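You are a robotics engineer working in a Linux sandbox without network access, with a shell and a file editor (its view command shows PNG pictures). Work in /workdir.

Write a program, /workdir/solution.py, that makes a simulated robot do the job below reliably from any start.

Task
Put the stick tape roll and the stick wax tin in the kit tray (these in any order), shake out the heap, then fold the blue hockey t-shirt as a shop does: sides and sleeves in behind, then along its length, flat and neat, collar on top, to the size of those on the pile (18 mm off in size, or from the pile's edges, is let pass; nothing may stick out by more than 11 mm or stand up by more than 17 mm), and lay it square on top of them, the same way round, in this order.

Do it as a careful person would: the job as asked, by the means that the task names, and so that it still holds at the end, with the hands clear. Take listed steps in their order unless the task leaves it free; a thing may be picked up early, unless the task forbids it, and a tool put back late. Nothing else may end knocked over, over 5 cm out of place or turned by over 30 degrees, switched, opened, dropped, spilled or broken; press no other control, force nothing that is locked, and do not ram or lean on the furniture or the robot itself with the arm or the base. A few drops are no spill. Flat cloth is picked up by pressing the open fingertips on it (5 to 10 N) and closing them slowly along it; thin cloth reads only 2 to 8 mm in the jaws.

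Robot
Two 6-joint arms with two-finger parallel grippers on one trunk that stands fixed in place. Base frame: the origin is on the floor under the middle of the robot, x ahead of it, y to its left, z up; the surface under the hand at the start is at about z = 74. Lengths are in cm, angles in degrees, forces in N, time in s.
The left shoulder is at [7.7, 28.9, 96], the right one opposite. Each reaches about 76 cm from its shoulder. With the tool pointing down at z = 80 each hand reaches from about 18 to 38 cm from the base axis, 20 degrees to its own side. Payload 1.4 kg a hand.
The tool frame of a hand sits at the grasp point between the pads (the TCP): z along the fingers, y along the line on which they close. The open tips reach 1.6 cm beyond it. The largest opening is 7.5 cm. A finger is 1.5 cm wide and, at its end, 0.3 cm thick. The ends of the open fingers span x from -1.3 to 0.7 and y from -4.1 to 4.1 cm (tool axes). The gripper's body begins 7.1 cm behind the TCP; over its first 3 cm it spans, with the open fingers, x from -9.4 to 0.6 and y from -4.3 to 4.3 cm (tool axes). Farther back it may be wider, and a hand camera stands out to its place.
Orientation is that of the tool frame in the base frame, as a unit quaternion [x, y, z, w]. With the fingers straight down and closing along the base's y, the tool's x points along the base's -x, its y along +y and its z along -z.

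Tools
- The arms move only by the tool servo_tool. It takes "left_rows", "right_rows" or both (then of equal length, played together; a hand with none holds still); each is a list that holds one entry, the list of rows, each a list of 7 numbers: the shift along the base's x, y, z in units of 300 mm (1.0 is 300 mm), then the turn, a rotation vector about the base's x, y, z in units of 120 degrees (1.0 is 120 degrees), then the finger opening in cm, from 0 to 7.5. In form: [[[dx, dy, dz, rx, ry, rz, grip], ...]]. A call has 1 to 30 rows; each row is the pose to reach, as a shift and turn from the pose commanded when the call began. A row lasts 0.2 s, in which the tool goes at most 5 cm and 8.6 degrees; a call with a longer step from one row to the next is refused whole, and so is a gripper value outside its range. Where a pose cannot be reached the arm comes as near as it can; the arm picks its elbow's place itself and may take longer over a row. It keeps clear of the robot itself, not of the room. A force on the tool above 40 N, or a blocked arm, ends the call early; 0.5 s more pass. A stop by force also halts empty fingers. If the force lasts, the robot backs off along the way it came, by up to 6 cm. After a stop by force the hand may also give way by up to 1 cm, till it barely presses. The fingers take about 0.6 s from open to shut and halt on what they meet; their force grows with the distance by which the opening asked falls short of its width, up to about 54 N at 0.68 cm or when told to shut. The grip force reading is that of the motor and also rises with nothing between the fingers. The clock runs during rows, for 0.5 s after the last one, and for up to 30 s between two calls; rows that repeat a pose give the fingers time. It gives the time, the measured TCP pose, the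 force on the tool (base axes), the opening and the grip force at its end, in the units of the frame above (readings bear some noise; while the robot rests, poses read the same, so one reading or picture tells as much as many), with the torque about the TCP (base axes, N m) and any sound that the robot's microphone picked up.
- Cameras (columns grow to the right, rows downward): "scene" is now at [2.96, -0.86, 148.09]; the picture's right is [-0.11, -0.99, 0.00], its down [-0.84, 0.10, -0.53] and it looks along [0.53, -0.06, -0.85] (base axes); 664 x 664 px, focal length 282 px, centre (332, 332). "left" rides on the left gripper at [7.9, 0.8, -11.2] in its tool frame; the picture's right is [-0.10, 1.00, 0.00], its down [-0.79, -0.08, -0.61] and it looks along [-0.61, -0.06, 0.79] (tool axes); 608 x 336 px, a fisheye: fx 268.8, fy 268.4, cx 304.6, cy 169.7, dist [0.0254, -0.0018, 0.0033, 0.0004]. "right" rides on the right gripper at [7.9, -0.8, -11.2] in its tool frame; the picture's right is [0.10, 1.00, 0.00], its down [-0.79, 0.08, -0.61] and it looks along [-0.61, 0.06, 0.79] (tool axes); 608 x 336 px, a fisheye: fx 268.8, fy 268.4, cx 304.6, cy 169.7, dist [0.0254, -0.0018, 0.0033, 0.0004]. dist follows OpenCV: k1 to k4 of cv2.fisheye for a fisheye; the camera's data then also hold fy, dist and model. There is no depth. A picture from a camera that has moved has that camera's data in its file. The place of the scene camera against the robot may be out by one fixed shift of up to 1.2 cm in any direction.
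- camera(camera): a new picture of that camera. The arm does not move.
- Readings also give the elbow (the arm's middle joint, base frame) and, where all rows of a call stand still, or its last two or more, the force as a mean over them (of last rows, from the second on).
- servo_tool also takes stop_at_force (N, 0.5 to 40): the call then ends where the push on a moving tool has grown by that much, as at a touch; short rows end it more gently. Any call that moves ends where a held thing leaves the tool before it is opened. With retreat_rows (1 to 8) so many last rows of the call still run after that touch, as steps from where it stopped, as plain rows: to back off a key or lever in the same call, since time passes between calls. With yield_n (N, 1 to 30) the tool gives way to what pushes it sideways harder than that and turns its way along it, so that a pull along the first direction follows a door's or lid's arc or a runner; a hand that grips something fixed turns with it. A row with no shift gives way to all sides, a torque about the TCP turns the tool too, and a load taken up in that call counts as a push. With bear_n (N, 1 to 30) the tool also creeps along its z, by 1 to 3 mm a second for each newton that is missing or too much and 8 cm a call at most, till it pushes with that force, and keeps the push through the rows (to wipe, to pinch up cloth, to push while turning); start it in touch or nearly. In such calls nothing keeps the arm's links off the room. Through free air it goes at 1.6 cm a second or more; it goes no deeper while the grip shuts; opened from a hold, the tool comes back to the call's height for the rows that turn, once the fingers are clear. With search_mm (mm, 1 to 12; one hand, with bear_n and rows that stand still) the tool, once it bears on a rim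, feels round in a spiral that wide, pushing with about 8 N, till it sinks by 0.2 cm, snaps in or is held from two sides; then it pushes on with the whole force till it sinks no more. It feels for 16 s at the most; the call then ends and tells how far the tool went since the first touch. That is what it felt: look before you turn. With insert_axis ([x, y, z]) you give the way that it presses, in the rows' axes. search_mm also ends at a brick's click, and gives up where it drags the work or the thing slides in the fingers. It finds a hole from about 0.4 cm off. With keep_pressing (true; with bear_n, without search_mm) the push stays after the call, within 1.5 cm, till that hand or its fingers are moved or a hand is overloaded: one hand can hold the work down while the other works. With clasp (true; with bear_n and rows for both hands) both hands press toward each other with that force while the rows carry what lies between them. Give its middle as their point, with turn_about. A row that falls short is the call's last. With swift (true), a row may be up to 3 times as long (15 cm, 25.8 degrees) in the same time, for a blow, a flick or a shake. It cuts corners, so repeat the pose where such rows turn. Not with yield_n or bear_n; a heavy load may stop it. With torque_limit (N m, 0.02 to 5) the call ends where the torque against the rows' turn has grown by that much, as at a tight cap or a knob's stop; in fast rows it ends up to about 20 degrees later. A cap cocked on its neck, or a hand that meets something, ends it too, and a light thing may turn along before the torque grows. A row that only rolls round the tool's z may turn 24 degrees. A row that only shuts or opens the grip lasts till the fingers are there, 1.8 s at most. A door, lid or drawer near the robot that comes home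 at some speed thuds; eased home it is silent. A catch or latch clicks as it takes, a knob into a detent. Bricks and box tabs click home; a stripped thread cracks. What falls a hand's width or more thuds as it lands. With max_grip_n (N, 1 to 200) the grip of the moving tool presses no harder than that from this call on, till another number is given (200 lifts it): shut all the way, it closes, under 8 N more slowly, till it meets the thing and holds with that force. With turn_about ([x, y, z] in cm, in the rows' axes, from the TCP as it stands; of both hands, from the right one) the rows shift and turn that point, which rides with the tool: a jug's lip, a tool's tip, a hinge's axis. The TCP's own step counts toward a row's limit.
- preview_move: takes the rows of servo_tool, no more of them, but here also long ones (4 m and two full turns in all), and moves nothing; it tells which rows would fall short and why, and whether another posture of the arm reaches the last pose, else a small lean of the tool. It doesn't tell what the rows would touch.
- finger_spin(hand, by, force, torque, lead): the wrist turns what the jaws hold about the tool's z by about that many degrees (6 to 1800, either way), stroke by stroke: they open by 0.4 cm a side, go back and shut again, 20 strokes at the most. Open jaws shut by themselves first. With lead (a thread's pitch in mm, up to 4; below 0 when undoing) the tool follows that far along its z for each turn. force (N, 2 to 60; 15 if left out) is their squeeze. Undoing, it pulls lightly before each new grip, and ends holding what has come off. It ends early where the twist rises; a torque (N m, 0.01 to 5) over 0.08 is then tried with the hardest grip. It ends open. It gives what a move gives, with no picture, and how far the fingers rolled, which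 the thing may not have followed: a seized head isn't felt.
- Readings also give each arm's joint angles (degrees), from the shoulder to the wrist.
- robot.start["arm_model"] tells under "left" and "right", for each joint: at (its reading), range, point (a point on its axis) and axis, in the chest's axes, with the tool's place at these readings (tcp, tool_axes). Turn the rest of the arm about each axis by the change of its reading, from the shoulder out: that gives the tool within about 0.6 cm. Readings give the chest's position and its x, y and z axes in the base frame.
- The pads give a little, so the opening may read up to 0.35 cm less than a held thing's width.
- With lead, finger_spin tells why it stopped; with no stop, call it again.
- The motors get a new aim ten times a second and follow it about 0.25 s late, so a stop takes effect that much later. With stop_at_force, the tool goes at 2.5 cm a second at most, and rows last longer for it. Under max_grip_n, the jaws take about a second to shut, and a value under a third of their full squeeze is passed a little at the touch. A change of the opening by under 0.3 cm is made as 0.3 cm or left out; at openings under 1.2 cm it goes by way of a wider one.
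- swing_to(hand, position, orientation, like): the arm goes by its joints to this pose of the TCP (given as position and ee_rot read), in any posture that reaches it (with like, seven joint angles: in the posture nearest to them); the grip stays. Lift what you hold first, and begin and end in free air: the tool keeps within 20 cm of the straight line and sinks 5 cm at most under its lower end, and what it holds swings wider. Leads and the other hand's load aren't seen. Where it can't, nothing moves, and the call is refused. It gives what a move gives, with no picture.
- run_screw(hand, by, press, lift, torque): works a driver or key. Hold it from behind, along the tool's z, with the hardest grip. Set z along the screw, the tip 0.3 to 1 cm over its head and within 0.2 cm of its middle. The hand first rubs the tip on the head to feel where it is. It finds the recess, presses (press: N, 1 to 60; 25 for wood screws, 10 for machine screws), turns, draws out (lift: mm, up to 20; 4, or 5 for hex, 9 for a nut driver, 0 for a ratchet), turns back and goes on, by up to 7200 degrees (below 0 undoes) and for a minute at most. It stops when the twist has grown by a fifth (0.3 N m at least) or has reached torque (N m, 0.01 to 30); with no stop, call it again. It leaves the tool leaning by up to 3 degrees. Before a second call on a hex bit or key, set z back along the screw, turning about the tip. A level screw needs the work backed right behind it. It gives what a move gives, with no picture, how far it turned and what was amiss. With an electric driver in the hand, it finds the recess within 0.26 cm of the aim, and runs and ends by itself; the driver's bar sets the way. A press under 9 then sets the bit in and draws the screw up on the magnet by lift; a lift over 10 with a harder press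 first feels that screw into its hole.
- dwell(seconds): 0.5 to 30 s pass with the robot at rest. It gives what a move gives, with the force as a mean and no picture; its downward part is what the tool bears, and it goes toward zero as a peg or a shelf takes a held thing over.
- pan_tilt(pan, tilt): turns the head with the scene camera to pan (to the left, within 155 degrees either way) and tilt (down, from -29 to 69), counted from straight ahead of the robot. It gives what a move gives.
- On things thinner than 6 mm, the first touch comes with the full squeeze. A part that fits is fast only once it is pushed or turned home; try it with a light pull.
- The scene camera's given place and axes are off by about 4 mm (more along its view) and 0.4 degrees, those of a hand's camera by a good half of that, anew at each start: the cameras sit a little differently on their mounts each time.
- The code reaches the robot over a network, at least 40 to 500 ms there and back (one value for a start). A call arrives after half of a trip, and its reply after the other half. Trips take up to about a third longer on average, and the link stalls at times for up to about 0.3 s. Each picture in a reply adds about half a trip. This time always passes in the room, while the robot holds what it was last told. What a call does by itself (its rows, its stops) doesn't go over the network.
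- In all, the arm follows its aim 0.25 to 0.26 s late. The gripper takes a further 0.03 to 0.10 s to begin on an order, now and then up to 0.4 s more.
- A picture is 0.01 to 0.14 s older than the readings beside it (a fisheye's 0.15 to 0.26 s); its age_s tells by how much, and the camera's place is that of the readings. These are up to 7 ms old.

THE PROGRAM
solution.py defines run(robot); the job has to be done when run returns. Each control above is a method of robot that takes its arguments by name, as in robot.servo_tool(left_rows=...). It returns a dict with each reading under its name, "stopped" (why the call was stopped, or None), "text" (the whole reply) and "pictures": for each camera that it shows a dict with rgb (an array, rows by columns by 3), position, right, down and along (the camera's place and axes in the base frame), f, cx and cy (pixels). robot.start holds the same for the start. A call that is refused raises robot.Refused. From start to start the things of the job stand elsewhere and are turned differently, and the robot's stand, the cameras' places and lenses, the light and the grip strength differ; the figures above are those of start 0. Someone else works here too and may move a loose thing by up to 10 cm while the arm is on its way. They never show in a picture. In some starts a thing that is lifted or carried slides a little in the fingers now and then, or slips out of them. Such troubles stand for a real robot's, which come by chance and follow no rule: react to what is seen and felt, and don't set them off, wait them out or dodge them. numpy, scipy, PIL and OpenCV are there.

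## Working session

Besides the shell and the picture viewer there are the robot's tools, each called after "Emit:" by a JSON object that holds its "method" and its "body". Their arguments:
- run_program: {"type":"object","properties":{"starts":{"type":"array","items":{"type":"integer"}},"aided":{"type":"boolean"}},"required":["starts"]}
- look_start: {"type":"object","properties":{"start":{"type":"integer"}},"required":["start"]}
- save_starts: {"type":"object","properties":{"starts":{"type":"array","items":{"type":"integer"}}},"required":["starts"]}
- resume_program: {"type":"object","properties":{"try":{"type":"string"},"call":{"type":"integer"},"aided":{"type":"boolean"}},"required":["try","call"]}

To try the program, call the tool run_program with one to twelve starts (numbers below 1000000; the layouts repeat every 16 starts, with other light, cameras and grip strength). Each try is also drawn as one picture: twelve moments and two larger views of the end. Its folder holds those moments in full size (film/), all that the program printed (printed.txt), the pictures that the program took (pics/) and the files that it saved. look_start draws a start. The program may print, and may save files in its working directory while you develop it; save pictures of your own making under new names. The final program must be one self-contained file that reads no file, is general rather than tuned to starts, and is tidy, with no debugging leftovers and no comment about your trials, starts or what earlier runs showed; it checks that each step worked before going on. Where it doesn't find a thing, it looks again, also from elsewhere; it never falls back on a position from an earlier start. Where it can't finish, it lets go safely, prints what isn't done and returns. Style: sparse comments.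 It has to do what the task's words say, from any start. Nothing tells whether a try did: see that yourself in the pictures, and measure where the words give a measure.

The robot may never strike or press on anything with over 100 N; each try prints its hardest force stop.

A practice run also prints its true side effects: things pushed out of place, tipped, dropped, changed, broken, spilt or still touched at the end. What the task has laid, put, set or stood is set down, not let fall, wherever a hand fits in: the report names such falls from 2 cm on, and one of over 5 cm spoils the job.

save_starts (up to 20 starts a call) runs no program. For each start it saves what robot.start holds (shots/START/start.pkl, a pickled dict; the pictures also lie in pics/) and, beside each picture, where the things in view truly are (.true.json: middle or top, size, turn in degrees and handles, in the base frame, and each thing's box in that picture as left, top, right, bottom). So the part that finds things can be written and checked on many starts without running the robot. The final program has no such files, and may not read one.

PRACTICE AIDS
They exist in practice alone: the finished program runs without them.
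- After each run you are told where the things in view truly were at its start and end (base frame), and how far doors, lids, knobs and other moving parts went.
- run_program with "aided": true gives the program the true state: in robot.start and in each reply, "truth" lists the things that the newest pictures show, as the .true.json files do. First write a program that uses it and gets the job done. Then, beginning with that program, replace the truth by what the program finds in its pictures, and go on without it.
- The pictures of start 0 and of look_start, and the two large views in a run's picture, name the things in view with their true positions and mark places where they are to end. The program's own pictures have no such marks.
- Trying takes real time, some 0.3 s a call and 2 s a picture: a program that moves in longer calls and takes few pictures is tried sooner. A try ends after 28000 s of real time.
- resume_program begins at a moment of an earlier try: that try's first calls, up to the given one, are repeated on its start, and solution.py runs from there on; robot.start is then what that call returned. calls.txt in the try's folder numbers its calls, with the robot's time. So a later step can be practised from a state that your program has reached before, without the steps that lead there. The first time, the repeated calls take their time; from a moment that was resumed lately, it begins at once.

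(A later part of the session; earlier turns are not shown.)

```bash
cd /workdir; cat dev/moves.py dev/fold.py
```

```text
# ---------------------------------------------------------------- handling cloth

HOVER = 2.8
PITCHES = (0, 6, -6, 12, -12, 18, -18, 24, 29, 33, 37, 40, 43)


def can_stand(A, hand, p, R, spare=0.0):
    """Whether the fingertips can come down at p, and spare cm farther out."""
    at = xyz(p + A.offset[hand], TABLE) - TIP * R[:, 2]
    camera = at + R @ CAMERA
    if A.tray and camera[2] < TABLE + 7 and distance_to_box(A.tray, TRAY, camera) < 3.5:
        return False
    return all(margin(hand, at + d, R) >= 2.5 for d in (xyz(spare * dirv(radial(hand, at)), 0), HOVER * UP - [1.4, 0, 0]))


def stance(A, hand, points, yaw, slack=40):
    """Cost and tool axes for the fingertips to stand level at the points, closing across the line of yaw or nearly."""
    points, found = np.reshape(points, (-1, 2)), [(math.inf, None)]
    for off in range(-slack, slack + 1, 10):
        for facing in (yaw + off, yaw + off + 180):
            turned = abs(wrap(facing - radial(hand, points.mean(0))))
            for pitch, spare in ((pitch, spare) for spare in (2.0, 0.7) for pitch in PITCHES if turned < 112):
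                R = tool(facing, pitch)
                if all(can_stand(A, hand, p, R, spare) for p in points):
                    gap = min(gap_between(**{**A.cmd, hand: (xyz(p + A.offset[hand], TABLE) - TIP * R[:, 2], R)}) for p in points)
                    cost = abs(off) * min(1, 45 / slack) ** 2 + 0.8 * abs(pitch) + 0.1 * turned - 15 * spare + 20 * max(3 - gap, 0)
                    found.append((cost, R))
                    break
    return min(found, key=lambda f: f[0])


def pitch_of(R):
    return math.degrees(math.asin(R[:2, 2] @ dirv(yaw_of(R))))


def sight(A, hand, p, mask, height, trust):
    """Learns how far from the scene camera's places the hand finds the cloth, trusting the distance in part."""
    shift, misfit = shift_of_outline(A.close_up(hand), mask, p, A.offset[hand], height + A.floor[hand])
    facing = dirv(yaw_of(A.cmd[hand][1]))
    log('  outline', hand, 'at', p, 'was', A.offset[hand], 'now', shift, 'misfit', misfit, 'pitch', pitch_of(A.cmd[hand][1]), 'yaw', heading(facing))  # DEV
    found = misfit < 0.9 and norm(shift) < 6
    if found:
        A.offset[hand] = shift + facing * (facing @ (A.offset[hand] - shift)) * (1 - trust)
    return found


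def touch(A, hand, p, R, opening, mask=None, thick=0.3, force=6, tilt=0):
    """Sets the open fingertips on the cloth at p, the hand's camera correcting the place. Returns where they are."""
    if R is None:
        raise Trouble('the cloth is out of reach')
    over = xyz(p + A.offset[hand], TABLE + thick + HOVER) - TIP * R[:, 2]
    if norm(over - A.cmd[hand][0]) < 6:
        A.move(hand, over, R, opening, n=2)
    else:
        A.travel({hand: (over, R, opening)}, clear=TABLE + 10 + 2 * thick)
    if mask is not None and not sight(A, hand, p, mask, thick, np.interp(pitch_of(R), (10, 40), (1, 0.35))) and thick < 0.5:
        raise Trouble('the t-shirt is not where it was')
    steeper = (tool(yaw_of(R), pitch) for pitch in np.arange(pitch_of(R), 47, 2))
    R = rot(xyz(dirv(yaw_of(R)), 0), tilt) @ next((R2 for R2 in steeper if can_stand(A, hand, p, R2, 1.2)), R)
    aim = xyz(p + A.offset[hand] - 1.8 * R[:2, 2], TABLE + A.floor[hand] + 0.6)
    low = A.tip(hand) + aim - A.felt_tip(hand) - TIP * R[:, 2]
    before = A.last[hand + '_ft_force'][2]
    for again in (False, True):
        rows = A.line(hand, A.cmd[hand][0] + (2.0 + thick) * UP) if again else []
        A.play({hand: rows + [(low + lift * UP, R, opening) for lift in (1.2 + thick, 0.6, 0)]})
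        for _ in range(3):
            A.play({hand: [A.now(hand)] * 4}, bear_n=force)
            if A.last[hand + '_ft_force'][2] - before > 0.4 * force:
                break
        A.floor[hand] = float(np.clip(A.felt_tip(hand)[2] - TABLE - 0.2, -0.3, 1.2))
        if mask is None or thick > 1.3 or not sight(A, hand, p, mask, thick, 0.8):
            return p
        miss = p + A.offset[hand] - A.felt_tip(hand)[:2]
        state(A, hand, 'touch'); log('    miss', miss, 'along, across', Frame((0, 0), yaw_of(R)).local(miss))  # DEV
        if again or norm(miss) < 0.9:
            return p - miss
        low = low + xyz(miss, 0)


def holds(A, hand):
    return A.grip[hand] == 0 and 0.03 < A.width(hand) < 2.5


def pinch(A, hand, p, yaw, inward, mask, opening=2.8, thick=0.3, least=0.15, **leeway):
    """Pinches the cloth at p; after a miss, farther in, wider and tilted. Returns the point that the inner finger took."""
    usual = A.offset[hand]
    for force, tilt, enough in ((6, 0, least), (8, 5, least), (8, -5, least / 2), (10, 0, 0)):
        R = stance(A, hand, p, yaw, **leeway)[1]
        taken = touch(A, hand, p, R, opening, mask, thick, force, tilt)
        at, R = A.cmd[hand]
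        openings = [*np.arange(opening - 0.6, 1.25, -0.6), 0, 0]
        A.play({hand: [(at + 0.02 * (-1) ** i * UP, R, g) for i, g in enumerate(openings)]}, bear_n=force)
        state(A, hand, 'shut')  # DEV
        at = A.cmd[hand][0]
        for lift in (0.0, 0.5, 1.0):
            if A.width(hand) > 0.03 and (A.last[hand + '_grasp_force'] < 30 or A.width(hand) > 1.5):
                A.move(hand, at + lift * UP, grip=0, n=3)
                state(A, hand, 'wait')  # DEV
        state(A, hand, 'closed' if holds(A, hand) and A.width(hand) >= enough else f'MISS{tilt}')  # DEV
        if holds(A, hand) and A.width(hand) >= enough:
            A.offset[hand] = (A.offset[hand] + usual) / 2
            return taken + R[:2, 1] * np.sign(R[:2, 1] @ inward) * opening / 2
        A.move(hand, grip=opening)
        p, opening = p + inward, min(opening + 0.4, 7.5)
    raise Trouble('the cloth does not come up in the fingers')


def make_way(A, hand, shift=(0, 0)):
    """Raises what the hand holds a little and leans the wrist out of the other arm's way."""
    p, R = A.cmd[hand]
    A.move(hand, *giving_way(hand, p + xyz(shift, 2.0), tool(yaw_of(R)), 28), n=3)


def check_hold(A, hands):
    if not all(holds(A, h) for h in hands):
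        raise Trouble('the cloth has slipped from the fingers')


def carry(A, paths, step=3.5, **options):
    for _ in range(3):
        whole = A.glide(paths, step, **options)
        check_hold(A, paths)
        if whole or max(norm(A.felt_tip(h) - points[-1]) for h, (points, _) in paths.items()) < 3.5:
            return
        if 'force' in str(A.last['stopped']):
            break
        paths = {h: ([p for p in points if norm(p - points[-1]) <= norm(A.tip(h) - points[-1])], R) for h, (points, R) in paths.items()}
    raise Trouble('the move with the cloth was cut short')


def nudge(A, shifts, step=1.5):
    carry(A, {h: ([A.tip(h) + shift], A.cmd[h][1]) for h, shift in shifts.items()}, step)


def to_height(A, hand, height):
    return UP * (TABLE + A.floor[hand] + height - A.felt_tip(hand)[2])


def let_go(A, onward, opening=2.5):
    """Opens, strokes on along the given shifts to uncurl the cloth's end, and lifts."""
    rows = {}
    for h, shift in onward.items():
        tip, R = A.tip(h), A.cmd[h][1]
        way = [tip + xyz(shift, 0) * k + UP * z for k, z in ((0.5, 0.1), (1, 0.4), (1.2, 3), (1.2, 7))]
        rows[h] = [(*A.cmd[h], opening)] + [(*tip_pose(h, p, R, 1.0), opening) for p in way]
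    A.play(kept_apart(rows) if len(rows) == 2 else rows)


def set_down(A, hands, height=3.0):
    if hands:
        A.glide({h: ([A.tip(h) + UP * min(to_height(A, h, height)[2], -0.1)], A.cmd[h][1]) for h in hands})
        let_go(A, {h: (0, 0) for h in hands}, 4.0)


def slide(A, start, end):
    """Presses on the folded cloth at start and draws it over the table."""
    options = {h: stance(A, h, [start, *through([start, end], n=3)], heading(end - start), 30) for h in SIDE}
    hand = min(options, key=lambda h: options[h][0])
    touch(A, hand, start, options[hand][1], 7.0, force=4)
    at, R = A.cmd[hand]
    A.play({hand: [(at + xyz(p - start, 0), R, 7.0) for p in through([start, end + 1.5 * unit(end - start)], 1.8)]}, bear_n=4)
    state(A, hand, 'slid'); log('    wanted', end + A.offset[hand])  # DEV
    A.play({hand: [(*tip_pose(hand, A.tip(hand) + z * UP, A.cmd[hand][1], 1.0), 7.0) for z in (2, 6)]})


# ---------------------------------------------------------------- where to fold

HALF = np.array([9.5, 9.7])
HELD = np.array([(1.8, 15.2), (33.8, 21.9)])
LENGTH = 48.6
LEFT_AT_HEM, RIGHT_AT_HEM = ('left', 'right'), ('right', 'left')


def strain(hand, points, height=0.0, facing=None):
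    """How awkward it is for the fingertips to be at the points."""
    points = np.reshape(points, (-1, 2))
    if facing is not None:
        height -= 0.13 * beyond(abs(wrap(facing - radial(hand, points[0]), 180)), 15)
    far = stretch_to(hand, points)
    over = beyond(far, 58 + height)
    return float((over + 0.5 * over ** 2 + 4 * beyond(22 + 0.4 * np.clip(far - 44, 0, 16), points[:, 0])).sum())


def crowding(boxes, points, room):
    short = [beyond(room, distance_to_box(box, size, points).min()) for box, size in zip(boxes, (TRAY, PILE)) if box]
    return float(sum(3 * s + 1.5 * s ** 2 for s in short))


def hem_hold(A, G, s):
    """The point of the side seam nearest to the hem that lies on the table."""
    return G(1.8 + beyond(A.edge + 1, G(1.8, s * 16.4)[0]), s * 16.4)


def side_cost(A, boxes, G, s, hands):
    """For taking up the side s of the t-shirt at G, with one hand at the hem corner and one at the cuff."""
    hem, cuff = hem_hold(A, G, s), G(33.2, s * 23.1)
    camera = cuff - 12 * dirv(radial(hands[1], cuff))
    return (strain(hands[0], hem, np.interp(hem[0], (30, 50), (-5, 0))) + strain(hands[1], cuff, 1.5)
            + beyond(G.local(hem)[0], 2.5) ** 1.5 + crowding(boxes, np.array([hem, cuff]), 5)
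            + crowding(boxes, camera, 4) * (stretch_to(hands[1], cuff) > 57))


def turned_in_cost(G, s, hands):
    return sum(strain(h, G(a, s * (2 * half - b - 1.5)), 3) for h, (a, b), half in zip(hands, HELD, HALF))


def shoulder_pull(A, G):
    """How far the strip at G has to slide toward its hem for both hands to reach its shoulders, and at what cost."""
    def cost(pull):
        return (sum(strain(h, G(46.4 - pull, s * 9.5), -1, G.yaw - s * 32) for h, s in SIDE.items())
                + beyond(A.edge - 13, G(-pull, 0)[0]) ** 1.5 + 0.15 * pull + 2 * (pull > 0))

    pull = min(range(0, 31, 2), key=cost)
    return pull, cost(pull)


def rolling_place(A, G):
    """How far along its length the strip at G has to move for the last fold, and at what cost."""
    def cost(ahead):
        hands = sum(strain(h, G(ahead + 44, s * 8.3), 12 + 6 * math.sin(math.radians(G.yaw))) + strain(h, G(ahead + 5, s * 8.3), 2)
                    for h, s in SIDE.items())
        return hands + 0.6 * (beyond(A.edge + 0.5, G(ahead, np.array([-10, 10]))[:, 0]) ** 1.5).sum() + 0.03 * ahead

    ahead = min(range(-10, 30, 2), key=cost)
    return ahead, cost(ahead)


def plan_first_side(A, F, tray):
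    """Cost, place and hands for drawing the open t-shirt by its left side to where all the folds are within reach."""
    boxes = (tray, A.pile)

    def cost(q, hands):
        G = Frame(q, q[2])
        rim = np.concatenate([G(np.arange(0, 52, 3.0), b) for b in (-10.4, 10.4)])
        moved = norm(G.o - F.o) + 0.4 * abs(G.yaw - F.yaw)
        return (strain(hands[1], G(33.8, 19.4), 13) + turned_in_cost(G, 1, hands) + side_cost(A, boxes, G, -1, LEFT_AT_HEM)
                + turned_in_cost(G, -1, LEFT_AT_HEM) + shoulder_pull(A, G)[1] + rolling_place(A, G)[1] + crowding(boxes, rim, 2.5)
                + 0.1 * moved + 0.25 * abs(G.yaw - F.yaw) + 12 * (moved > 0) + 2 * beyond(G.o[0], F.o[0] + 0.2 * (G.o - F.o)[1]))

    options = []
    for hands in (LEFT_AT_HEM, RIGHT_AT_HEM):
        start = min(((F.o[0], y, yaw) for y in range(-16, 5, 4) for yaw in (-12, -4, 4)), key=lambda q: cost(q, hands))
        for q in (climb(lambda q: -cost(q, hands), start, (2, 3, 4), 3)[0], (*F.o, F.yaw)):
            options.append((cost(q, hands) + side_cost(A, boxes, F, 1, hands), Frame(q, q[2]), hands))
    return min(options, key=lambda o: o[0])


# ---------------------------------------------------------------- folding

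def take_side(A, F, mask, s, hands):
    """Returns the points of the t-shirt that the hands hold, as (a, distance from the middle line)."""
    H, S = fit_part(mask, F, (4, s * 18)), fit_part(mask, F, (34, s * 24))
    H, cuff = F if F(0, s * 18)[0] < A.edge else H, Frame(S(32.6, s * 24.23), S.yaw + s * 28)
    log('  parts', H(0, s * 18) - F(0, s * 18), H.yaw - F.yaw, S(33, s * 24) - F(33, s * 24), S.yaw - F.yaw)  # DEV
    seam = hem_hold(A, H, s) + np.arange(9)[:, None] * H.u
    corner = next((p for p in seam if stance(A, hands[0], p - [0.5, 0], F.yaw + s * 25, 50)[1] is not None), seam[-1])
    at_hem = pinch(A, hands[0], corner, F.yaw + s * 25, 0.3 * F.u - 0.5 * s * F.v, mask, slack=50)
    make_way(A, hands[0], -s * F.v)
    at_cuff = pinch(A, hands[1], cuff(0, -s * 1.4), cuff.yaw, -0.6 * s * cuff.v, mask)
    return np.array([H.local(at_hem), S.local(at_cuff)]) * [1, s]


def turn_in(A, G, s, hands, held, aims):
    """Folds the held side over, the hands' cameras telling how wide the flap is."""
    paths = {}
    for h, (a, b), aim, slant in zip(hands, held, aims, (20, 28)):
        first, crest = A.tip(h), 1.7 + 0.58 * (b - 9.8)
        end = G(a + 0.4, s * (2 * aim - b + 2.7), 2.6 + A.floor[h]) + xyz(A.offset[h], 0)
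        arch = [xyz(first + (end - first) * t, max(TABLE + A.floor[h] + crest * k, first[2] * (t < 0.6)))
                for t, k in ((0.1, 0.5), (0.28, 0.9), (0.5, 1), (0.78, 0.72))]
        paths[h] = ([*arch, end], facing_within(h, end, G.yaw - s * slant))
    carry(A, paths, 3.0)
    for look in range(2):
        shifts = {}
        for h, (a, b), aim in zip(hands, held, aims):
            view, tip, z = A.close_up(h), A.felt_tip(h)[:2], 0.6 + A.floor[h]
            flap = middling(cloth_ends(view, tip + np.arange(-5, 4.1)[:, None] * G.u, s * G.v, z, b - 3))
            wide = 0.75 * (look == 0) if flap is None else b - 1.5 - flap - aim
            if h == hands[0]:
                hem = middling(cloth_ends(view, tip - s * np.arange(2.5, 6)[:, None] * G.v, -G.u, z - 0.3, a + 6))
                along = 0.0 if hem is None else np.clip(a + 0.4 - hem, -3, 3)
            log('  flap', h, 'held', a, b, 'aim', aim, 'flap', flap, 'wide', wide, 'hem', hem, 'tip', A.felt_tip(h), 'floor', A.floor[h], 'pitch', pitch_of(A.cmd[h][1]))  # DEV
            shifts[h] = xyz(along * G.u - s * G.v * np.clip(1.8 * wide, -3, 6), 0) + to_height(A, h, 2.0)
        if look and max(map(norm, shifts.values())) < 1.0:
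            break
        nudge(A, shifts)
    facts(A, 'held', True)  # DEV
    let_go(A, {h: -2.5 * s * G.v for h in SIDE})
    return G


def fold_first_side(A, view, mask, F):
    cost, G, hands = plan_first_side(A, F, A.tray)
    log('place', G.o, G.yaw, hands, cost, 'without the tray', plan_first_side(A, F, None)[0])  # DEV
    if in_the_way(A.tray) and cost > plan_first_side(A, F, None)[0] + 8 and clear_tray(A):
        return F
    held = take_side(A, F, mask, 1, hands)
    if norm(G.o - F.o) > 0:
        ends = {h: G(a, b - 0.22 * z, z) + xyz(A.offset[h], 0) for h, (a, b), z in zip(hands, held, (4.0, 11.5))}
        carry(A, {h: ([xyz(0.8 * A.tip(h) + 0.2 * end, end[2]), end], tool(G.yaw)) for h, end in ends.items()}, 2.0)
        facts(A, 'drawn', True)  # DEV
    return turn_in(A, G, 1, hands, held, HALF - 1.0)


def fold_line(view, F):
    """How far the cloth goes to the left at the hem and at the sleeves."""
    return [middling(cloth_ends(view, F(a, 0 * a), F.v, 0.8, 32)) for a in (np.arange(1.5, 12), np.arange(28.0, 44))]


def fold_second_side(A, view, mask, F):
    """Makes up for what the first fold is too wide or too narrow."""
    aims = HALF - [0.3, 0] + np.clip(HALF - fold_line(view, F), -2.4, 2.4)
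    log('   first', cloth_ends(view, F(np.arange(1.5, 48, 3), np.zeros(16)), F.v, 0.8, 22), aims)  # DEV
    return turn_in(A, F, -1, LEFT_AT_HEM, take_side(A, F, mask, -1, LEFT_AT_HEM), aims)


def fold_strip(A, view, mask, F):
    """Slides the strip within reach if it has to, or else folds it along its length."""
    pull = shoulder_pull(A, F)[0]
    log('pull', pull, rolling_place(A, F))  # DEV
    if pull:
        a = next((a for a in range(6 + pull // 3, 44) if F(a - pull, 0)[0] > max(A.edge + 2.5, 24)), 44)
        slide(A, F(a, 0), F(a - pull, 0))
        return F
    points = GRID[mask]
    for h, s in SIDE.items():
        out = dirv(F.yaw + s * 58)
        corner = points[np.argsort(points @ out)[-6:]].mean(0)
        pinch(A, h, corner - 1.6 * out, F.yaw - s * 32, -0.6 * out, mask, 3.0, 0.9, slack=20)
    return roll_over(A, F)


def roll_over(A, F):
    """Draws the strip into place and rolls its upper half over the lower, low enough to keep the sleeves in."""
    a, b = np.array([F.local(A.felt_tip(h) - xyz(A.offset[h], 0)) for h in SIDE]).T
    span, yaws = abs(b[0] - b[1]) / 2 - 0.2, {h: yaw_of(A.cmd[h][1]) for h in SIDE}

    def over(G, way, face=85):
        return {h: ([G(a, s * span, z + A.floor[h]) + xyz(A.offset[h], 0) for a, z in way],
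                    facing_within(h, G(way[-1][0], s * span), yaws[h] + wrap(G.yaw - s * face - yaws[h], 180))) for h, s in SIDE.items()}

    draw = max(rolling_place(A, Frame(F(0, b.mean()), F.yaw))[0], 1)
    H = Frame(F(draw, b.mean()), F.yaw)
    carry(A, over(H, [(a.mean() - draw + 1, 3), (44, 8)], 32), 2.5)
    lower = A.scene().plan('blue', TABLE + 0.6) & drawn(H(np.array([4, 22, 22, 4]), np.array([-18, -18, 18, 18])))
    facts(A, 'ahead'); log('HEM', 'draw', draw, H.o, H.yaw, 'span', span, area(lower))  # DEV
    if area(lower) > 300:
        seen = oblong(GRID[lower], F.yaw)[0]
        log('HEM', seen.o, seen.yaw)  # DEV
        if abs(seen.yaw - F.yaw) < 14 and abs(H.local(seen.o)[1]) < 6:
            H = Frame(seen(-4, 0), seen.yaw)
    carry(A, over(H, [(35, 7.5), (24, 7.5)]), 3.5)
    carry(A, over(H, [(15, 8), (9, 7.5)]), 3.5)
    for look in range(2):
        to_hem, to_side = {}, {}
        for h, s in SIDE.items():
            view, tip, z = A.close_up(h), A.felt_tip(h)[:2], 0.6 + A.floor[h]
            hem = middling(cloth_ends(view, tip - s * np.arange(0.0, 4)[:, None] * H.v, -H.u, z, 15))
            to_hem[h] = H.local(tip - A.offset[h])[0] if hem is None else hem
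            to_side[s] = middling(cloth_ends(view, tip - (to_hem[h] - np.arange(0.7, 3, 0.5))[:, None] * H.u, s * H.v, z, 6))
            log('  sights', h, hem, to_side[s], H.local(tip - A.offset[h]))  # DEV
        sideways = 0.0 if None in to_side.values() else np.clip((to_side[1] - to_side[-1]) / 2, -2.5, 2.5)
        if look: break  # DEV
        ends = {h: A.tip(h) + xyz(H.u * (5.0 - to_hem[h]) + H.v * sideways, 0) for h in SIDE}
        carry(A, {h: ([end, end + to_height(A, h, 2.8)], A.cmd[h][1]) for h, end in ends.items()}, 1.5)
    facts(A, 'down', True)  # DEV
    let_go(A, {h: -2.5 * H.u for h in SIDE})
    return Frame(H(24, 0), H.yaw + 180)
```

```bash
cd /workdir; cat dev/heap.py dev/tow.py dev/main.py dev/dbg.py
```

```text
# ---------------------------------------------------------------- shaking out

MIDLINE = -2.0


def shake(A, hands):
    A.play({h: [(A.cmd[h][0] - 9 * k * UP, A.cmd[h][1], 0) for k in (1, 1, 0, 0, 1, 1, 0, 0, 0, 0)] for h in hands}, swift=True)
    check_hold(A, hands)


def rising(start, top):
    return [xyz((start + top) / 2, 0.25 * start[2] + 0.75 * top[2]), top]


def draw_out(A, hand, height=14):
    """Lifts the t-shirt in one hand, shakes it, and trails it over the table toward that hand's own side."""
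    top = np.array([max(A.edge + 12, 37), -17 * SIDE[hand], TABLE + 60])
    end = top + (-1, SIDE[hand] * (50 - 0.5 * (height - 14)), height - 60)
    A.park(OTHER[hand])
    carry(A, {hand: (rising(A.tip(hand), top), tool(radial(hand, top)))}, 4.5)
    shake(A, [hand])
    carry(A, {hand: (rising(top, end), tool(radial(hand, end)))}, 4.0)


def take_corner(A, hand, mask, corner, opening=3.4, thick=0.6):
    inward = inward_at(mask, corner)
    return pinch(A, hand, corner + (1.0 + 0.4 * opening) * inward, heading(inward), inward, mask, opening, thick, slack=90)


def reaches(A, hand, mask, corner):
    p = corner + 2.4 * inward_at(mask, corner)
    return p[0] > A.edge + 1 and not crowding((A.tray, A.pile), p, 3) and stance(A, hand, p, radial(hand, p), 30)[1] is not None


def take_tail(A, hand):
    """The end that the other hand has trailed is the corner of the t-shirt farthest from its hold."""
    mask, hold = A.scene().cloth(), A.felt_tip(OTHER[hand])[:2]
    corners = sorted(corners_of(mask), key=lambda p: -norm(p - hold))
    tail = next((p for p in corners[:3] if norm(p - hold) > 15 and reaches(A, hand, mask, p)), None)
    facts(A, 'streak'); log('  tail', hand, tail, np.array(corners[:3]).ravel())  # DEV
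    if tail is None:
        raise Trouble('no corner has come out')
    take_corner(A, hand, mask, tail)


def abreast(span, way):
    """Paths for hands that stay span apart. way: (x, height)."""
    return {h: ([np.array([x, MIDLINE + s * span / 2, TABLE + z]) for x, z in way], tool(0)) for h, s in SIDE.items()}


def stretch(A, height, least, most):
    """Raises the t-shirt between the hands, draws it taut and shakes it. Returns the hands' distance."""
    least = min(least, norm(A.felt_tip('left') - A.felt_tip('right')) - 1)
    carry(A, {h: (rising(A.tip(h), p), R) for h, ((p,), R) in abreast(least, [(50, height)]).items()}, 4.0)
    A.glide(abreast(most, [(50, height)]), 1.0, stop_at_force=9)
    span = float(norm(A.felt_tip('left') - A.felt_tip('right')))
    log('TAUT', span, bool(A.last['stopped']), A.width('left'), A.width('right'))  # DEV
    carry(A, abreast(span - 4, [(50, height)]))
    shake(A, SIDE)
    facts(A, 'taut', True)  # DEV
    return span


def take_far_corners(A, mask):
    """Works from corner to corner till the hands hold two that are far apart. Returns their distance."""
    centre = GRID[mask].mean(0)
    rim = sorted([*corners_of(mask), *to_base(max(contours(mask), key=len)[::20, 0])], key=lambda p: -norm(p - centre))
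    hand, p = next(((h, p) for p in rim for h in sorted(SIDE, key=lambda h: stretch_to(h, p)) if reaches(A, h, mask, p)), (None, None))
    if hand is None:
        raise Trouble('the t-shirt is out of reach')
    take_corner(A, hand, mask, p, 4.5, 1.5)
    draw_out(A, hand)
    take_tail(A, OTHER[hand])
    set_down(A, [hand], 6)
    return walk_corners(A, OTHER[hand])


def walk_corners(A, hand):
    for enough in (51.5, 51.5, 50, 47):
        draw_out(A, hand, 22)
        take_tail(A, OTHER[hand])
        span = stretch(A, 44, 44, 62)
        if span > enough:
            return span
        A.move(hand, grip=4.0, n=3)
        hand = OTHER[hand]
    raise Trouble('the t-shirt does not hang open')


def hem_in_reach(A, view, mask, headings):
    """The hem's corner for each hand, and the hem's frame."""
    hems = find_hems(mask, grown(view.plan('seen'), -3))
    log('  hems', *[(round(m, 2), H.o, round(H.yaw), round(w, 1)) for m, H, w in hems[:2]])  # DEV
    for misfit, H, width in hems:
        ends = [H(1.9 + beyond(A.edge + 1, H(1.9, b)[0]) * (abs(H.yaw) < 30), b) for b in (width / 2 - 1.8, 1.8 - width / 2)]
        ends = dict(zip(SIDE, sorted(ends, key=lambda p: -p[1])))
        if (misfit < 0.7 and min(abs(wrap(H.yaw - a)) for a in headings) < 35
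                and all(p[0] > A.edge and stance(A, h, p, H.yaw)[1] is not None for h, p in ends.items())):
            return ends, H
    return None


def find_the_hem(A, span):
    """Laid down by two opposite corners, the t-shirt shows a free sleeve; laid down by both sleeves, its hem."""
    x = max(A.edge + 1.5, 27)
    for _ in range(4):
        carry(A, abreast(span - 2, [(72, 42), (70, 34), (x + 6, 8), (x, 3.5)]), 4.0)
        view = A.scene()
        mask = view.cloth()
        facts(A, 'across')  # DEV
        hem = hem_in_reach(A, view, mask, (180,))
        if hem:
            set_down(A, SIDE, 2.0)
            return mask, *hem
        apex = max(corners_of(mask), key=lambda p: p[0])
        hand = min(SIDE, key=lambda h: norm(A.felt_tip(h)[:2] - apex))
        log('  apex', apex, hand)  # DEV
        shift = np.array([0.0, SIDE[hand] * min(2.0 * beyond(stretch_to(hand, apex), 61), 10), 0.0])
        if norm(shift) > 2:
            nudge(A, {h: shift for h in SIDE}, 2.5)
            mask = A.scene().cloth()
            apex = max(corners_of(mask), key=lambda p: p[0])
        set_down(A, [hand])
        take_corner(A, hand, mask, apex)
        span = stretch(A, 44, 44, 62)
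        if span < 48:
            A.move(OTHER[hand], grip=4.0, n=3)
            span = walk_corners(A, hand)
    raise Trouble('the hem does not come out')


def change_hands(A):
    """Turns the hanging t-shirt about: lays it across, and takes each corner with the other hand."""
    near = max(A.edge + 3, 29)
    xs = {'left': near + 26, 'right': near}
    carry(A, {h: ([np.array([x, 3 * SIDE[h] - 12, TABLE + 51])], None) for h, x in xs.items()}, 3.5)
    carry(A, {h: ([np.array([x, y, TABLE + z]) for y, z in ((-20, 45), (-20, 36), (-4, 8), (2, 3.5))], None) for h, x in xs.items()}, 4.0)
    places = {OTHER[h]: A.felt_tip(h)[:2] - A.offset[h] for h in SIDE}
    let_go(A, {h: (0, 2.0) for h in SIDE})
    A.park()
    mask = A.scene().cloth()
    facts(A, 'swap'); log('  swap', places, np.array(corners_of(mask)[:5]).ravel())  # DEV
    for h in LEFT_AT_HEM:
        take_corner(A, h, mask, min(corners_of(mask), key=lambda p: norm(p - places[h] - [0, 2])), 3.0, 0.4)
        if h == 'left':
            make_way(A, h)


def hang_by_the_hem(A):
    """Returns the hands' distance, or None if the print cannot be made to face the robot."""
    for turned in (False, True):
        if turned:
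            change_hands(A)
        span = stretch(A, 55, 29, 35) - 1.5
        if print_shows(A.scene(), [(x, MIDLINE + y, TABLE + z) for x in (46, 54) for y in (-12, 12) for z in (10, 36)]):
            return span
    return None


def lay_by_the_hem(A, mask, ends, H):
    """Shakes the t-shirt by its hem corners and lays it on its print. Where it won't lie open, the hands keep it."""
    for h, p in ends.items():
        pinch(A, h, p, H.yaw, 0.5 * unit(H(12, 0) - p), mask)
    x = max(A.edge + 1.0, 27)
    for attempt, limit in enumerate(OPT.get('limits', (0.45, 0.6, 0.8))):
        span = hang_by_the_hem(A)
        if span is None:
            break
        for way, step, swift in OPT['ways'][attempt % len(OPT['ways'])]:
            carry(A, abreast(span, [(max(a, x + (z > 5) * 4), z) for a, z in way]), step, **({'swift': True} if swift else {}))
        view = A.scene()
        mask = view.cloth(0.4)
        F, misfit = fit_shirt(mask, 0, 0, grown(view.plan('seen'), -3) & ~overhang(A))
        COUNT['laid'] = 1; facts(A, 'laid'); log('LAID', F.o, F.yaw, 'misfit', misfit, 'print', print_area(view, mask))  # DEV
        if misfit < limit:
            carry(A, {h: ([A.tip(h) + to_height(A, h, 1.6)], A.cmd[h][1]) for h in SIDE})
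            let_go(A, {h: (-1.0, 1.5 * s) for h, s in SIDE.items()})
            return True
    return False


def shake_out(A, view, mask, _):
    if clear_tray(A):
        return None
    hem = hem_in_reach(A, view, mask, (0, 180))
    if not hem:
        span = take_far_corners(A, mask)
    elif lay_by_the_hem(A, mask, *hem):
        return None
    else:
        A.move('right', grip=4.0, n=3)
        span = walk_corners(A, 'left')
    if not lay_by_the_hem(A, *find_the_hem(A, span)):
        raise Trouble('the t-shirt does not lie open')
    return None


def recover(A):
    """Gets whatever the hands still hold back onto the table."""
    holding = [h for h in SIDE if holds(A, h)]
    empty = [h for h in SIDE if h not in holding]
    if any(A.felt_tip(h)[2] > TABLE + 15 or A.felt_tip(h)[0] < A.edge for h in holding):
        empty, holding = empty + holding[1:], holding[:1]
        A.play({h: [(*A.cmd[h], 4.0)] * 2 for h in empty})
        try:
            draw_out(A, holding[0])
        except Trouble:
            pass
    set_down(A, holding)
    A.play({h: [(*A.cmd[h], 4.0)] for h in SIDE})


# ---------------------------------------------------------------- onto the pile

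STACKED = object()


def towing_path(A, start, goal, trail):
    """The hand's places and headings that take the point trailing it from start to goal, each (point, heading)."""
    t = np.linspace(0, 1, 41)
    distance = norm(goal[0] - start[0])

    def roll(q):
        headings = np.interp(t, np.linspace(0, 1, 9), [start[1], *q[1:], goal[1]])
        steps = dirv((headings[1:] + headings[:-1]) / 2) * q[0] / 40
        points = start[0] + np.r_[[[0, 0]], np.cumsum(steps, 0)]
        return points + trail * dirv(headings), headings, points

    def residuals(q):
        hand, headings, points = roll(q)
        late = 1 + 2 * np.clip(1.5 - (1 - t[1:]) * distance / 16, 0, 1)
        return np.r_[6 * (points[-1] - goal[0]), 2 * beyond(stretch_to('right', hand), 70), 0.15 * (q[0] - distance),
                     0.06 * late * np.diff(headings), beyond(min(A.edge + 8, start[0][0]), points[:, 0])]

    bearing = goal[1] + wrap(heading(goal[0] - start[0]) - goal[1])
    guess = np.interp(np.arange(1, 8), (0, 3, 5, 8), (start[1], bearing, bearing, goal[1]))
    bounds = ([0, *(guess - 30 - 2 * distance)], [1.6 * distance + 5, *(guess + 30 + 2 * distance)])
    return roll(least_squares(residuals, [distance, *guess], bounds=bounds).x)


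def stack(A, view, mask, F):
    """Tows the folded t-shirt by a corner at its fold, so that it swings round and comes to lie on the pile."""
    A.park('right', angle=85)
    view = A.scene()
    A.pile = pile = find_pile(view) or A.pile
    mask = view.cloth(1.2)
    F, length, sides = oblong(GRID[mask], F.yaw)
    size = np.array([length, np.median(np.diff(sides))])
    facts(A, 'packet'); log('PACKET', F.o, F.yaw, size, 'print', print_area(view, mask, 2.0), 'pile', pile.o, pile.yaw, '\n', sides.T)  # DEV
    F, goal = Frame(F(length / 2, 0), F.yaw), Frame(pile(0.5, 0), pile.yaw + 1.6)
    inset, opening, across = OPT.get('tow', ((2.4, 2.4), 7.2, None))
    held = np.array([-length / 2, np.median(sides[:3, 0])]) + inset
    reach, slant = norm(held), heading(held)
    trail = reach + 77 / reach

    def trailing(P, lead=0.0):
        return P(*held) - trail * dirv(P.yaw + slant - lead), P.yaw + slant - lead

    def cost(back):
        P = Frame(F(-back, 0), F.yaw)
        hand, headings, _ = towing_path(A, trailing(P), trailing(goal, 3.5), trail)
        swept = [box_corners(Frame(p - reach * dirv(a), a - slant), size, [0]) for p, a in zip(hand[:20], headings)]
        hit = beyond(2.0, distance_to_box(A.tray, TRAY, np.concatenate(swept)).min()) if A.tray else 0
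        return strain('right', P(*held), 0, P.yaw + slant) + 6 * hit + 0.2 * back + 6 * (back > 0) + crowding((A.tray, pile), P(*held), 8)

    back = min((0, *range(6, 40, 4)), key=cost)
    log('back', back, [round(cost(b)) for b in (0, *range(6, 40, 4))])  # DEV
    if back:
        slide(A, F(-2, 0), F(-2 - back, 0))
        return F
    pinch(A, 'right', F(*held), F.yaw + (across or slant), -0.3 * dirv(F.yaw + slant), mask, opening, 1.2, 0.3, slack=20)
    twist = wrap(yaw_of(A.cmd['right'][1]) - F.yaw - slant)

    def ground(points):
        drape = PILE_TOP * np.clip(1.15 - distance_to_box(pile, PILE, points) / 8, 0, 1)
        return np.maximum(drape, A.felt_tip('right')[2] - TABLE - 1.2 - 0.4 * norm(points - F(*held)))

    for stop in OPT.get('stops', (32, 15, 7, 0)):
        hand, headings, points = towing_path(A, trailing(F), trailing(goal, 3.5), trail)
        left = np.linspace(1, 0, len(points)) * norm(np.diff(points, axis=0)).sum()
        n = max(int((left >= stop).sum()), 2)
        hand += A.tip('right')[:2] - hand[0]
        hand = base_of('right') + (hand - base_of('right')) * np.minimum(1, 71 / stretch_to('right', hand))[:, None]
        lift = np.clip(np.maximum((14 - distance_to_box(pile, PILE, hand)) / 9, (stretch_to('right', hand) - 56) / 10), 0, 1)
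        z = TABLE + A.floor['right'] + 1.8 + lift * np.interp(left, (3, 14), (PILE_TOP, OPT.get('lift', 5.5)))
        way = through(np.c_[hand, z, headings / 20][:n], 3.0)
        rows = [(*tip_pose('right', p[:3], facing_within('right', p, 20 * p[3] + twist), 3), 0) for p in way]
        A.play({'right': rows})
        check_hold(A, ['right'])
        guess = Frame(points[n - 1] + (trail - reach) * dirv(headings[n - 1]), headings[n - 1] - slant)
        F = guess
        F, cover = fit_packet(A.scene(), guess, size, ground)
        if cover < 0.6 or abs(F.yaw - guess.yaw) > 35:
            F = guess
        facts(A, 'tow'); state(A, 'right', 'tow'); log('TOW', stop, 'guess', goal.local(guess.o), guess.yaw - goal.yaw, 'seen', goal.local(F.o), F.yaw - goal.yaw, 'cover', cover)  # DEV
    for _ in range(2):
        along, across = Frame(F.o, F.yaw + slant).local(goal.o)
        share = (trail - reach) / trail
        swing = (across * share + math.radians(goal.yaw - F.yaw) * trail * 0.35) / (share ** 2 + 0.35)
        shift = Frame((0, 0), F.yaw + slant)(np.clip(0.8 * along, -2.5, 0.0), 0.8 * swing)
        if norm(shift) < 0.5 or cover < 0.6:
            break
        nudge(A, {'right': xyz(shift * min(1, 4 / norm(shift)), 0)})
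        F, cover = fit_packet(A.scene(), F, size, ground)
        log('TRIM', shift, 'seen', goal.local(F.o), F.yaw - goal.yaw, 'cover', cover)  # DEV
    A.close_up('right')  # DEV
    let_go(A, {'right': (0, 0)}, 0.75 * opening)
    A.park(angle=85)
    F, cover = fit_packet(A.scene(), F, size, ground=lambda points: np.full(len(points), PILE_TOP))
    facts(A, 'end'); log('END', goal.local(F.o), F.yaw - goal.yaw, cover)  # DEV
    A.travel({'right': (*tip_pose('right', xyz(pile.o - 5 * dirv(radial('right', pile.o)), TABLE + 30), tool(radial('right', pile.o), -5)), 7.5)}); A.close_up('right'); A.park(angle=85)  # DEV
    return STACKED


# ---------------------------------------------------------------- the job

def recognise(A, view, mask, near):
    """The step that the t-shirt is ready for, and its frame. near: its frame after the last step, if known."""
    printed = print_area(view, mask, 1.2) > 6
    seen = ~overhang(A)
    if near is not None:
        points = GRID[view.cloth(1.2 if printed else 0.9)]
        along, overhangs = near.local(points)[:, 0], points[:, 0] < A.edge + 1
        cut = overhangs.any() and not printed
        F, length, sides = oblong(points[along > along[overhangs].max() + 1] if cut else points, near.yaw)
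        widths = np.diff(sides)[:-1]
        log('OBLONG', F.o, F.yaw, length, 'print', print_area(view, mask, 1.2), '\n', sides.T, np.diff(sides).T)  # DEV
        if 16.0 < widths.min() and widths.max() < OPT.get('wide', 25):
            if printed and 20 < length < 27:
                return stack, F
            if not printed and (25 if cut else 45) < length < 52:
                return fold_strip, Frame(F(length - LENGTH, 0), F.yaw)
        F, misfit = fit_shirt(mask, 1, near.yaw, seen)
        log('FIT', 1, F.o, F.yaw, misfit, fold_line(view, F))  # DEV
        if not printed and misfit < 1.0 and all(b and 6 < b < 14.8 for b in fold_line(view, F)):
            return fold_second_side, F
    F, misfit = fit_shirt(mask, seen=seen)
    log('FIT', 0, F.o, F.yaw, misfit)  # DEV
    if OPT.get('relay') and not COUNT.get('laid'): return shake_out, None  # DEV
    if not printed and misfit < 0.8 and abs(F.yaw) < 30 and plan_first_side(A, F, None)[0] < 70:
        return fold_first_side, F
    return shake_out, None


def fold_and_stack(A):
    """Looks before each step, and starts over by shaking the t-shirt out if a fold has gone wrong."""
    F, failures = None, 0
    F = OPT.get('hint')  # DEV
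    for attempt in range(OPT.get('steps', 30)):
        try:
            view = look_for(A, lambda view: view if area(view.plan('blue') & on_table(A)) > 30 else None)
            if view is None:
                return False
            mask = view.cloth(0.4)
            facts(A, 'look')  # DEV
            step, F = recognise(A, view, mask, F) if failures < 3 else (shake_out, None)
            mark(A, step.__name__, F)  # DEV
            if stop_here(A, step): return False  # DEV
            F, failures = step(A, view, mask, F), 0
            if F is STACKED:
                return True
        except Trouble as trouble:
            print('Trying again:', trouble)
            log('TROUBLE', trouble)  # DEV
            failures += 1
            recover(A)
    return False


def run(robot):
    A = Arms(Counted(robot))
    try:
        A.park(angle=85)
        A.robot.pan_tilt(pan=HEAD[0], tilt=HEAD[1])
        A.edge, A.end = find_table(A.scene())
        A.pile = look_for(A, find_pile)
        log('edge', A.edge, A.end, OPT)
        log('left out', stow_both(A))
        try:
            log('DONE', fold_and_stack(A))
        except TimeUp:
            log('TIME UP')
            A.robot.limit = 1e9
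            recover(A)
        if A.tray_home:
            log('HOME', bring_tray(A, [A.tray_home]))
        A.park()
    except Exception:
        log(traceback.format_exc())
        facts(A, 'fail', True)


import os, time, traceback
LOG = open('log.txt', 'a') if __name__ != 'lib' else None
T0 = time.time()
START = int(os.getcwd().split('start')[-1].split('_')[0]) if 'start' in os.getcwd() else 0


def log(*a):
    with np.printoptions(precision=1, suppress=True, linewidth=200):
        print(*[round(x, 2) if isinstance(x, float) else x for x in a], file=LOG, flush=True)


def state(A, hand, tag=''):
    r = A.last
    log(f"{tag:8s} t={r['clock']:.1f} real={time.time() - T0:.0f}", hand, 'tip', A.felt_tip(hand), 'cmd', A.tip(hand), 'F', r[hand + '_ft_force'], 'w', r[hand + '_width'], 'gf', r[hand + '_grasp_force'], r['stopped'] or '')


def facts(A, tag='', shoot=False):
    if shoot:
        A.picture('scene')
    sh = [t for t in getattr(A, 'truth', None) or [] if 'blue' in t['name']]
    if sh:
        pts = np.array(sh[0]['own_corners'] + [sh[0]['neck']])
        log('  PTS', tag, f"t={A.last['clock']:.0f}", ' '.join('%s(%.1f,%.1f,%.1f)' % (n, *p) for n, p in zip('hR hL sL sR nk'.split(), pts)), 'top', sh[0]['top_z'])


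import pickle
RUN = int(os.getcwd().split('/')[-1][:3]) if os.getcwd().split('/')[-1][:3].isdigit() else 0


class TimeUp(Exception):
    pass


class Counted:
    def __init__(self, robot, n=0):
        self.r, self.n, self.start, self.Refused = robot, n, robot.start, robot.Refused
        self.limit = OPT.get('real', 1e9)

    def __getattr__(self, name):
        def call(**k):
            if time.time() - T0 > self.limit and name == 'camera' and k['camera'] == 'scene':
                raise TimeUp()
            self.n += 1
            return getattr(self.r, name)(**k)
        return call


def mark(A, name, *args):
    d = {k: v for k, v in A.__dict__.items() if k not in ('robot', 'last')}
    flat = lambda v: ('F', v.o, v.yaw) if hasattr(v, 'yaw') else v
    pickle.dump(({k: flat(v) for k, v in d.items()}, [flat(v) for v in args]), open(f'mark_{A.robot.n}.pkl', 'wb'))
    log('MARK', name, A.robot.n)
    return args[0] if args else None


def restore(robot, run, n):
    A = Arms(Counted(robot, n))
    d, args = pickle.load(open(f'/workdir/runs/{run}/mark_{n}.pkl', 'rb'))
    full = lambda v: Frame(*v[1:]) if isinstance(v, tuple) and isinstance(v[0], str) else v
    A.__dict__.update({k: full(v) for k, v in d.items()})
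    return (A, *map(full, args))


COUNT = {}


def stop_here(A, step):
    COUNT[step.__name__] = COUNT.get(step.__name__, 0) + 1
    return A.last['clock'] > OPT.get('clock', 1e9) or step.__name__ == OPT.get('until') or COUNT.get('shake_out', 0) > OPT.get('shakes', 99)
```

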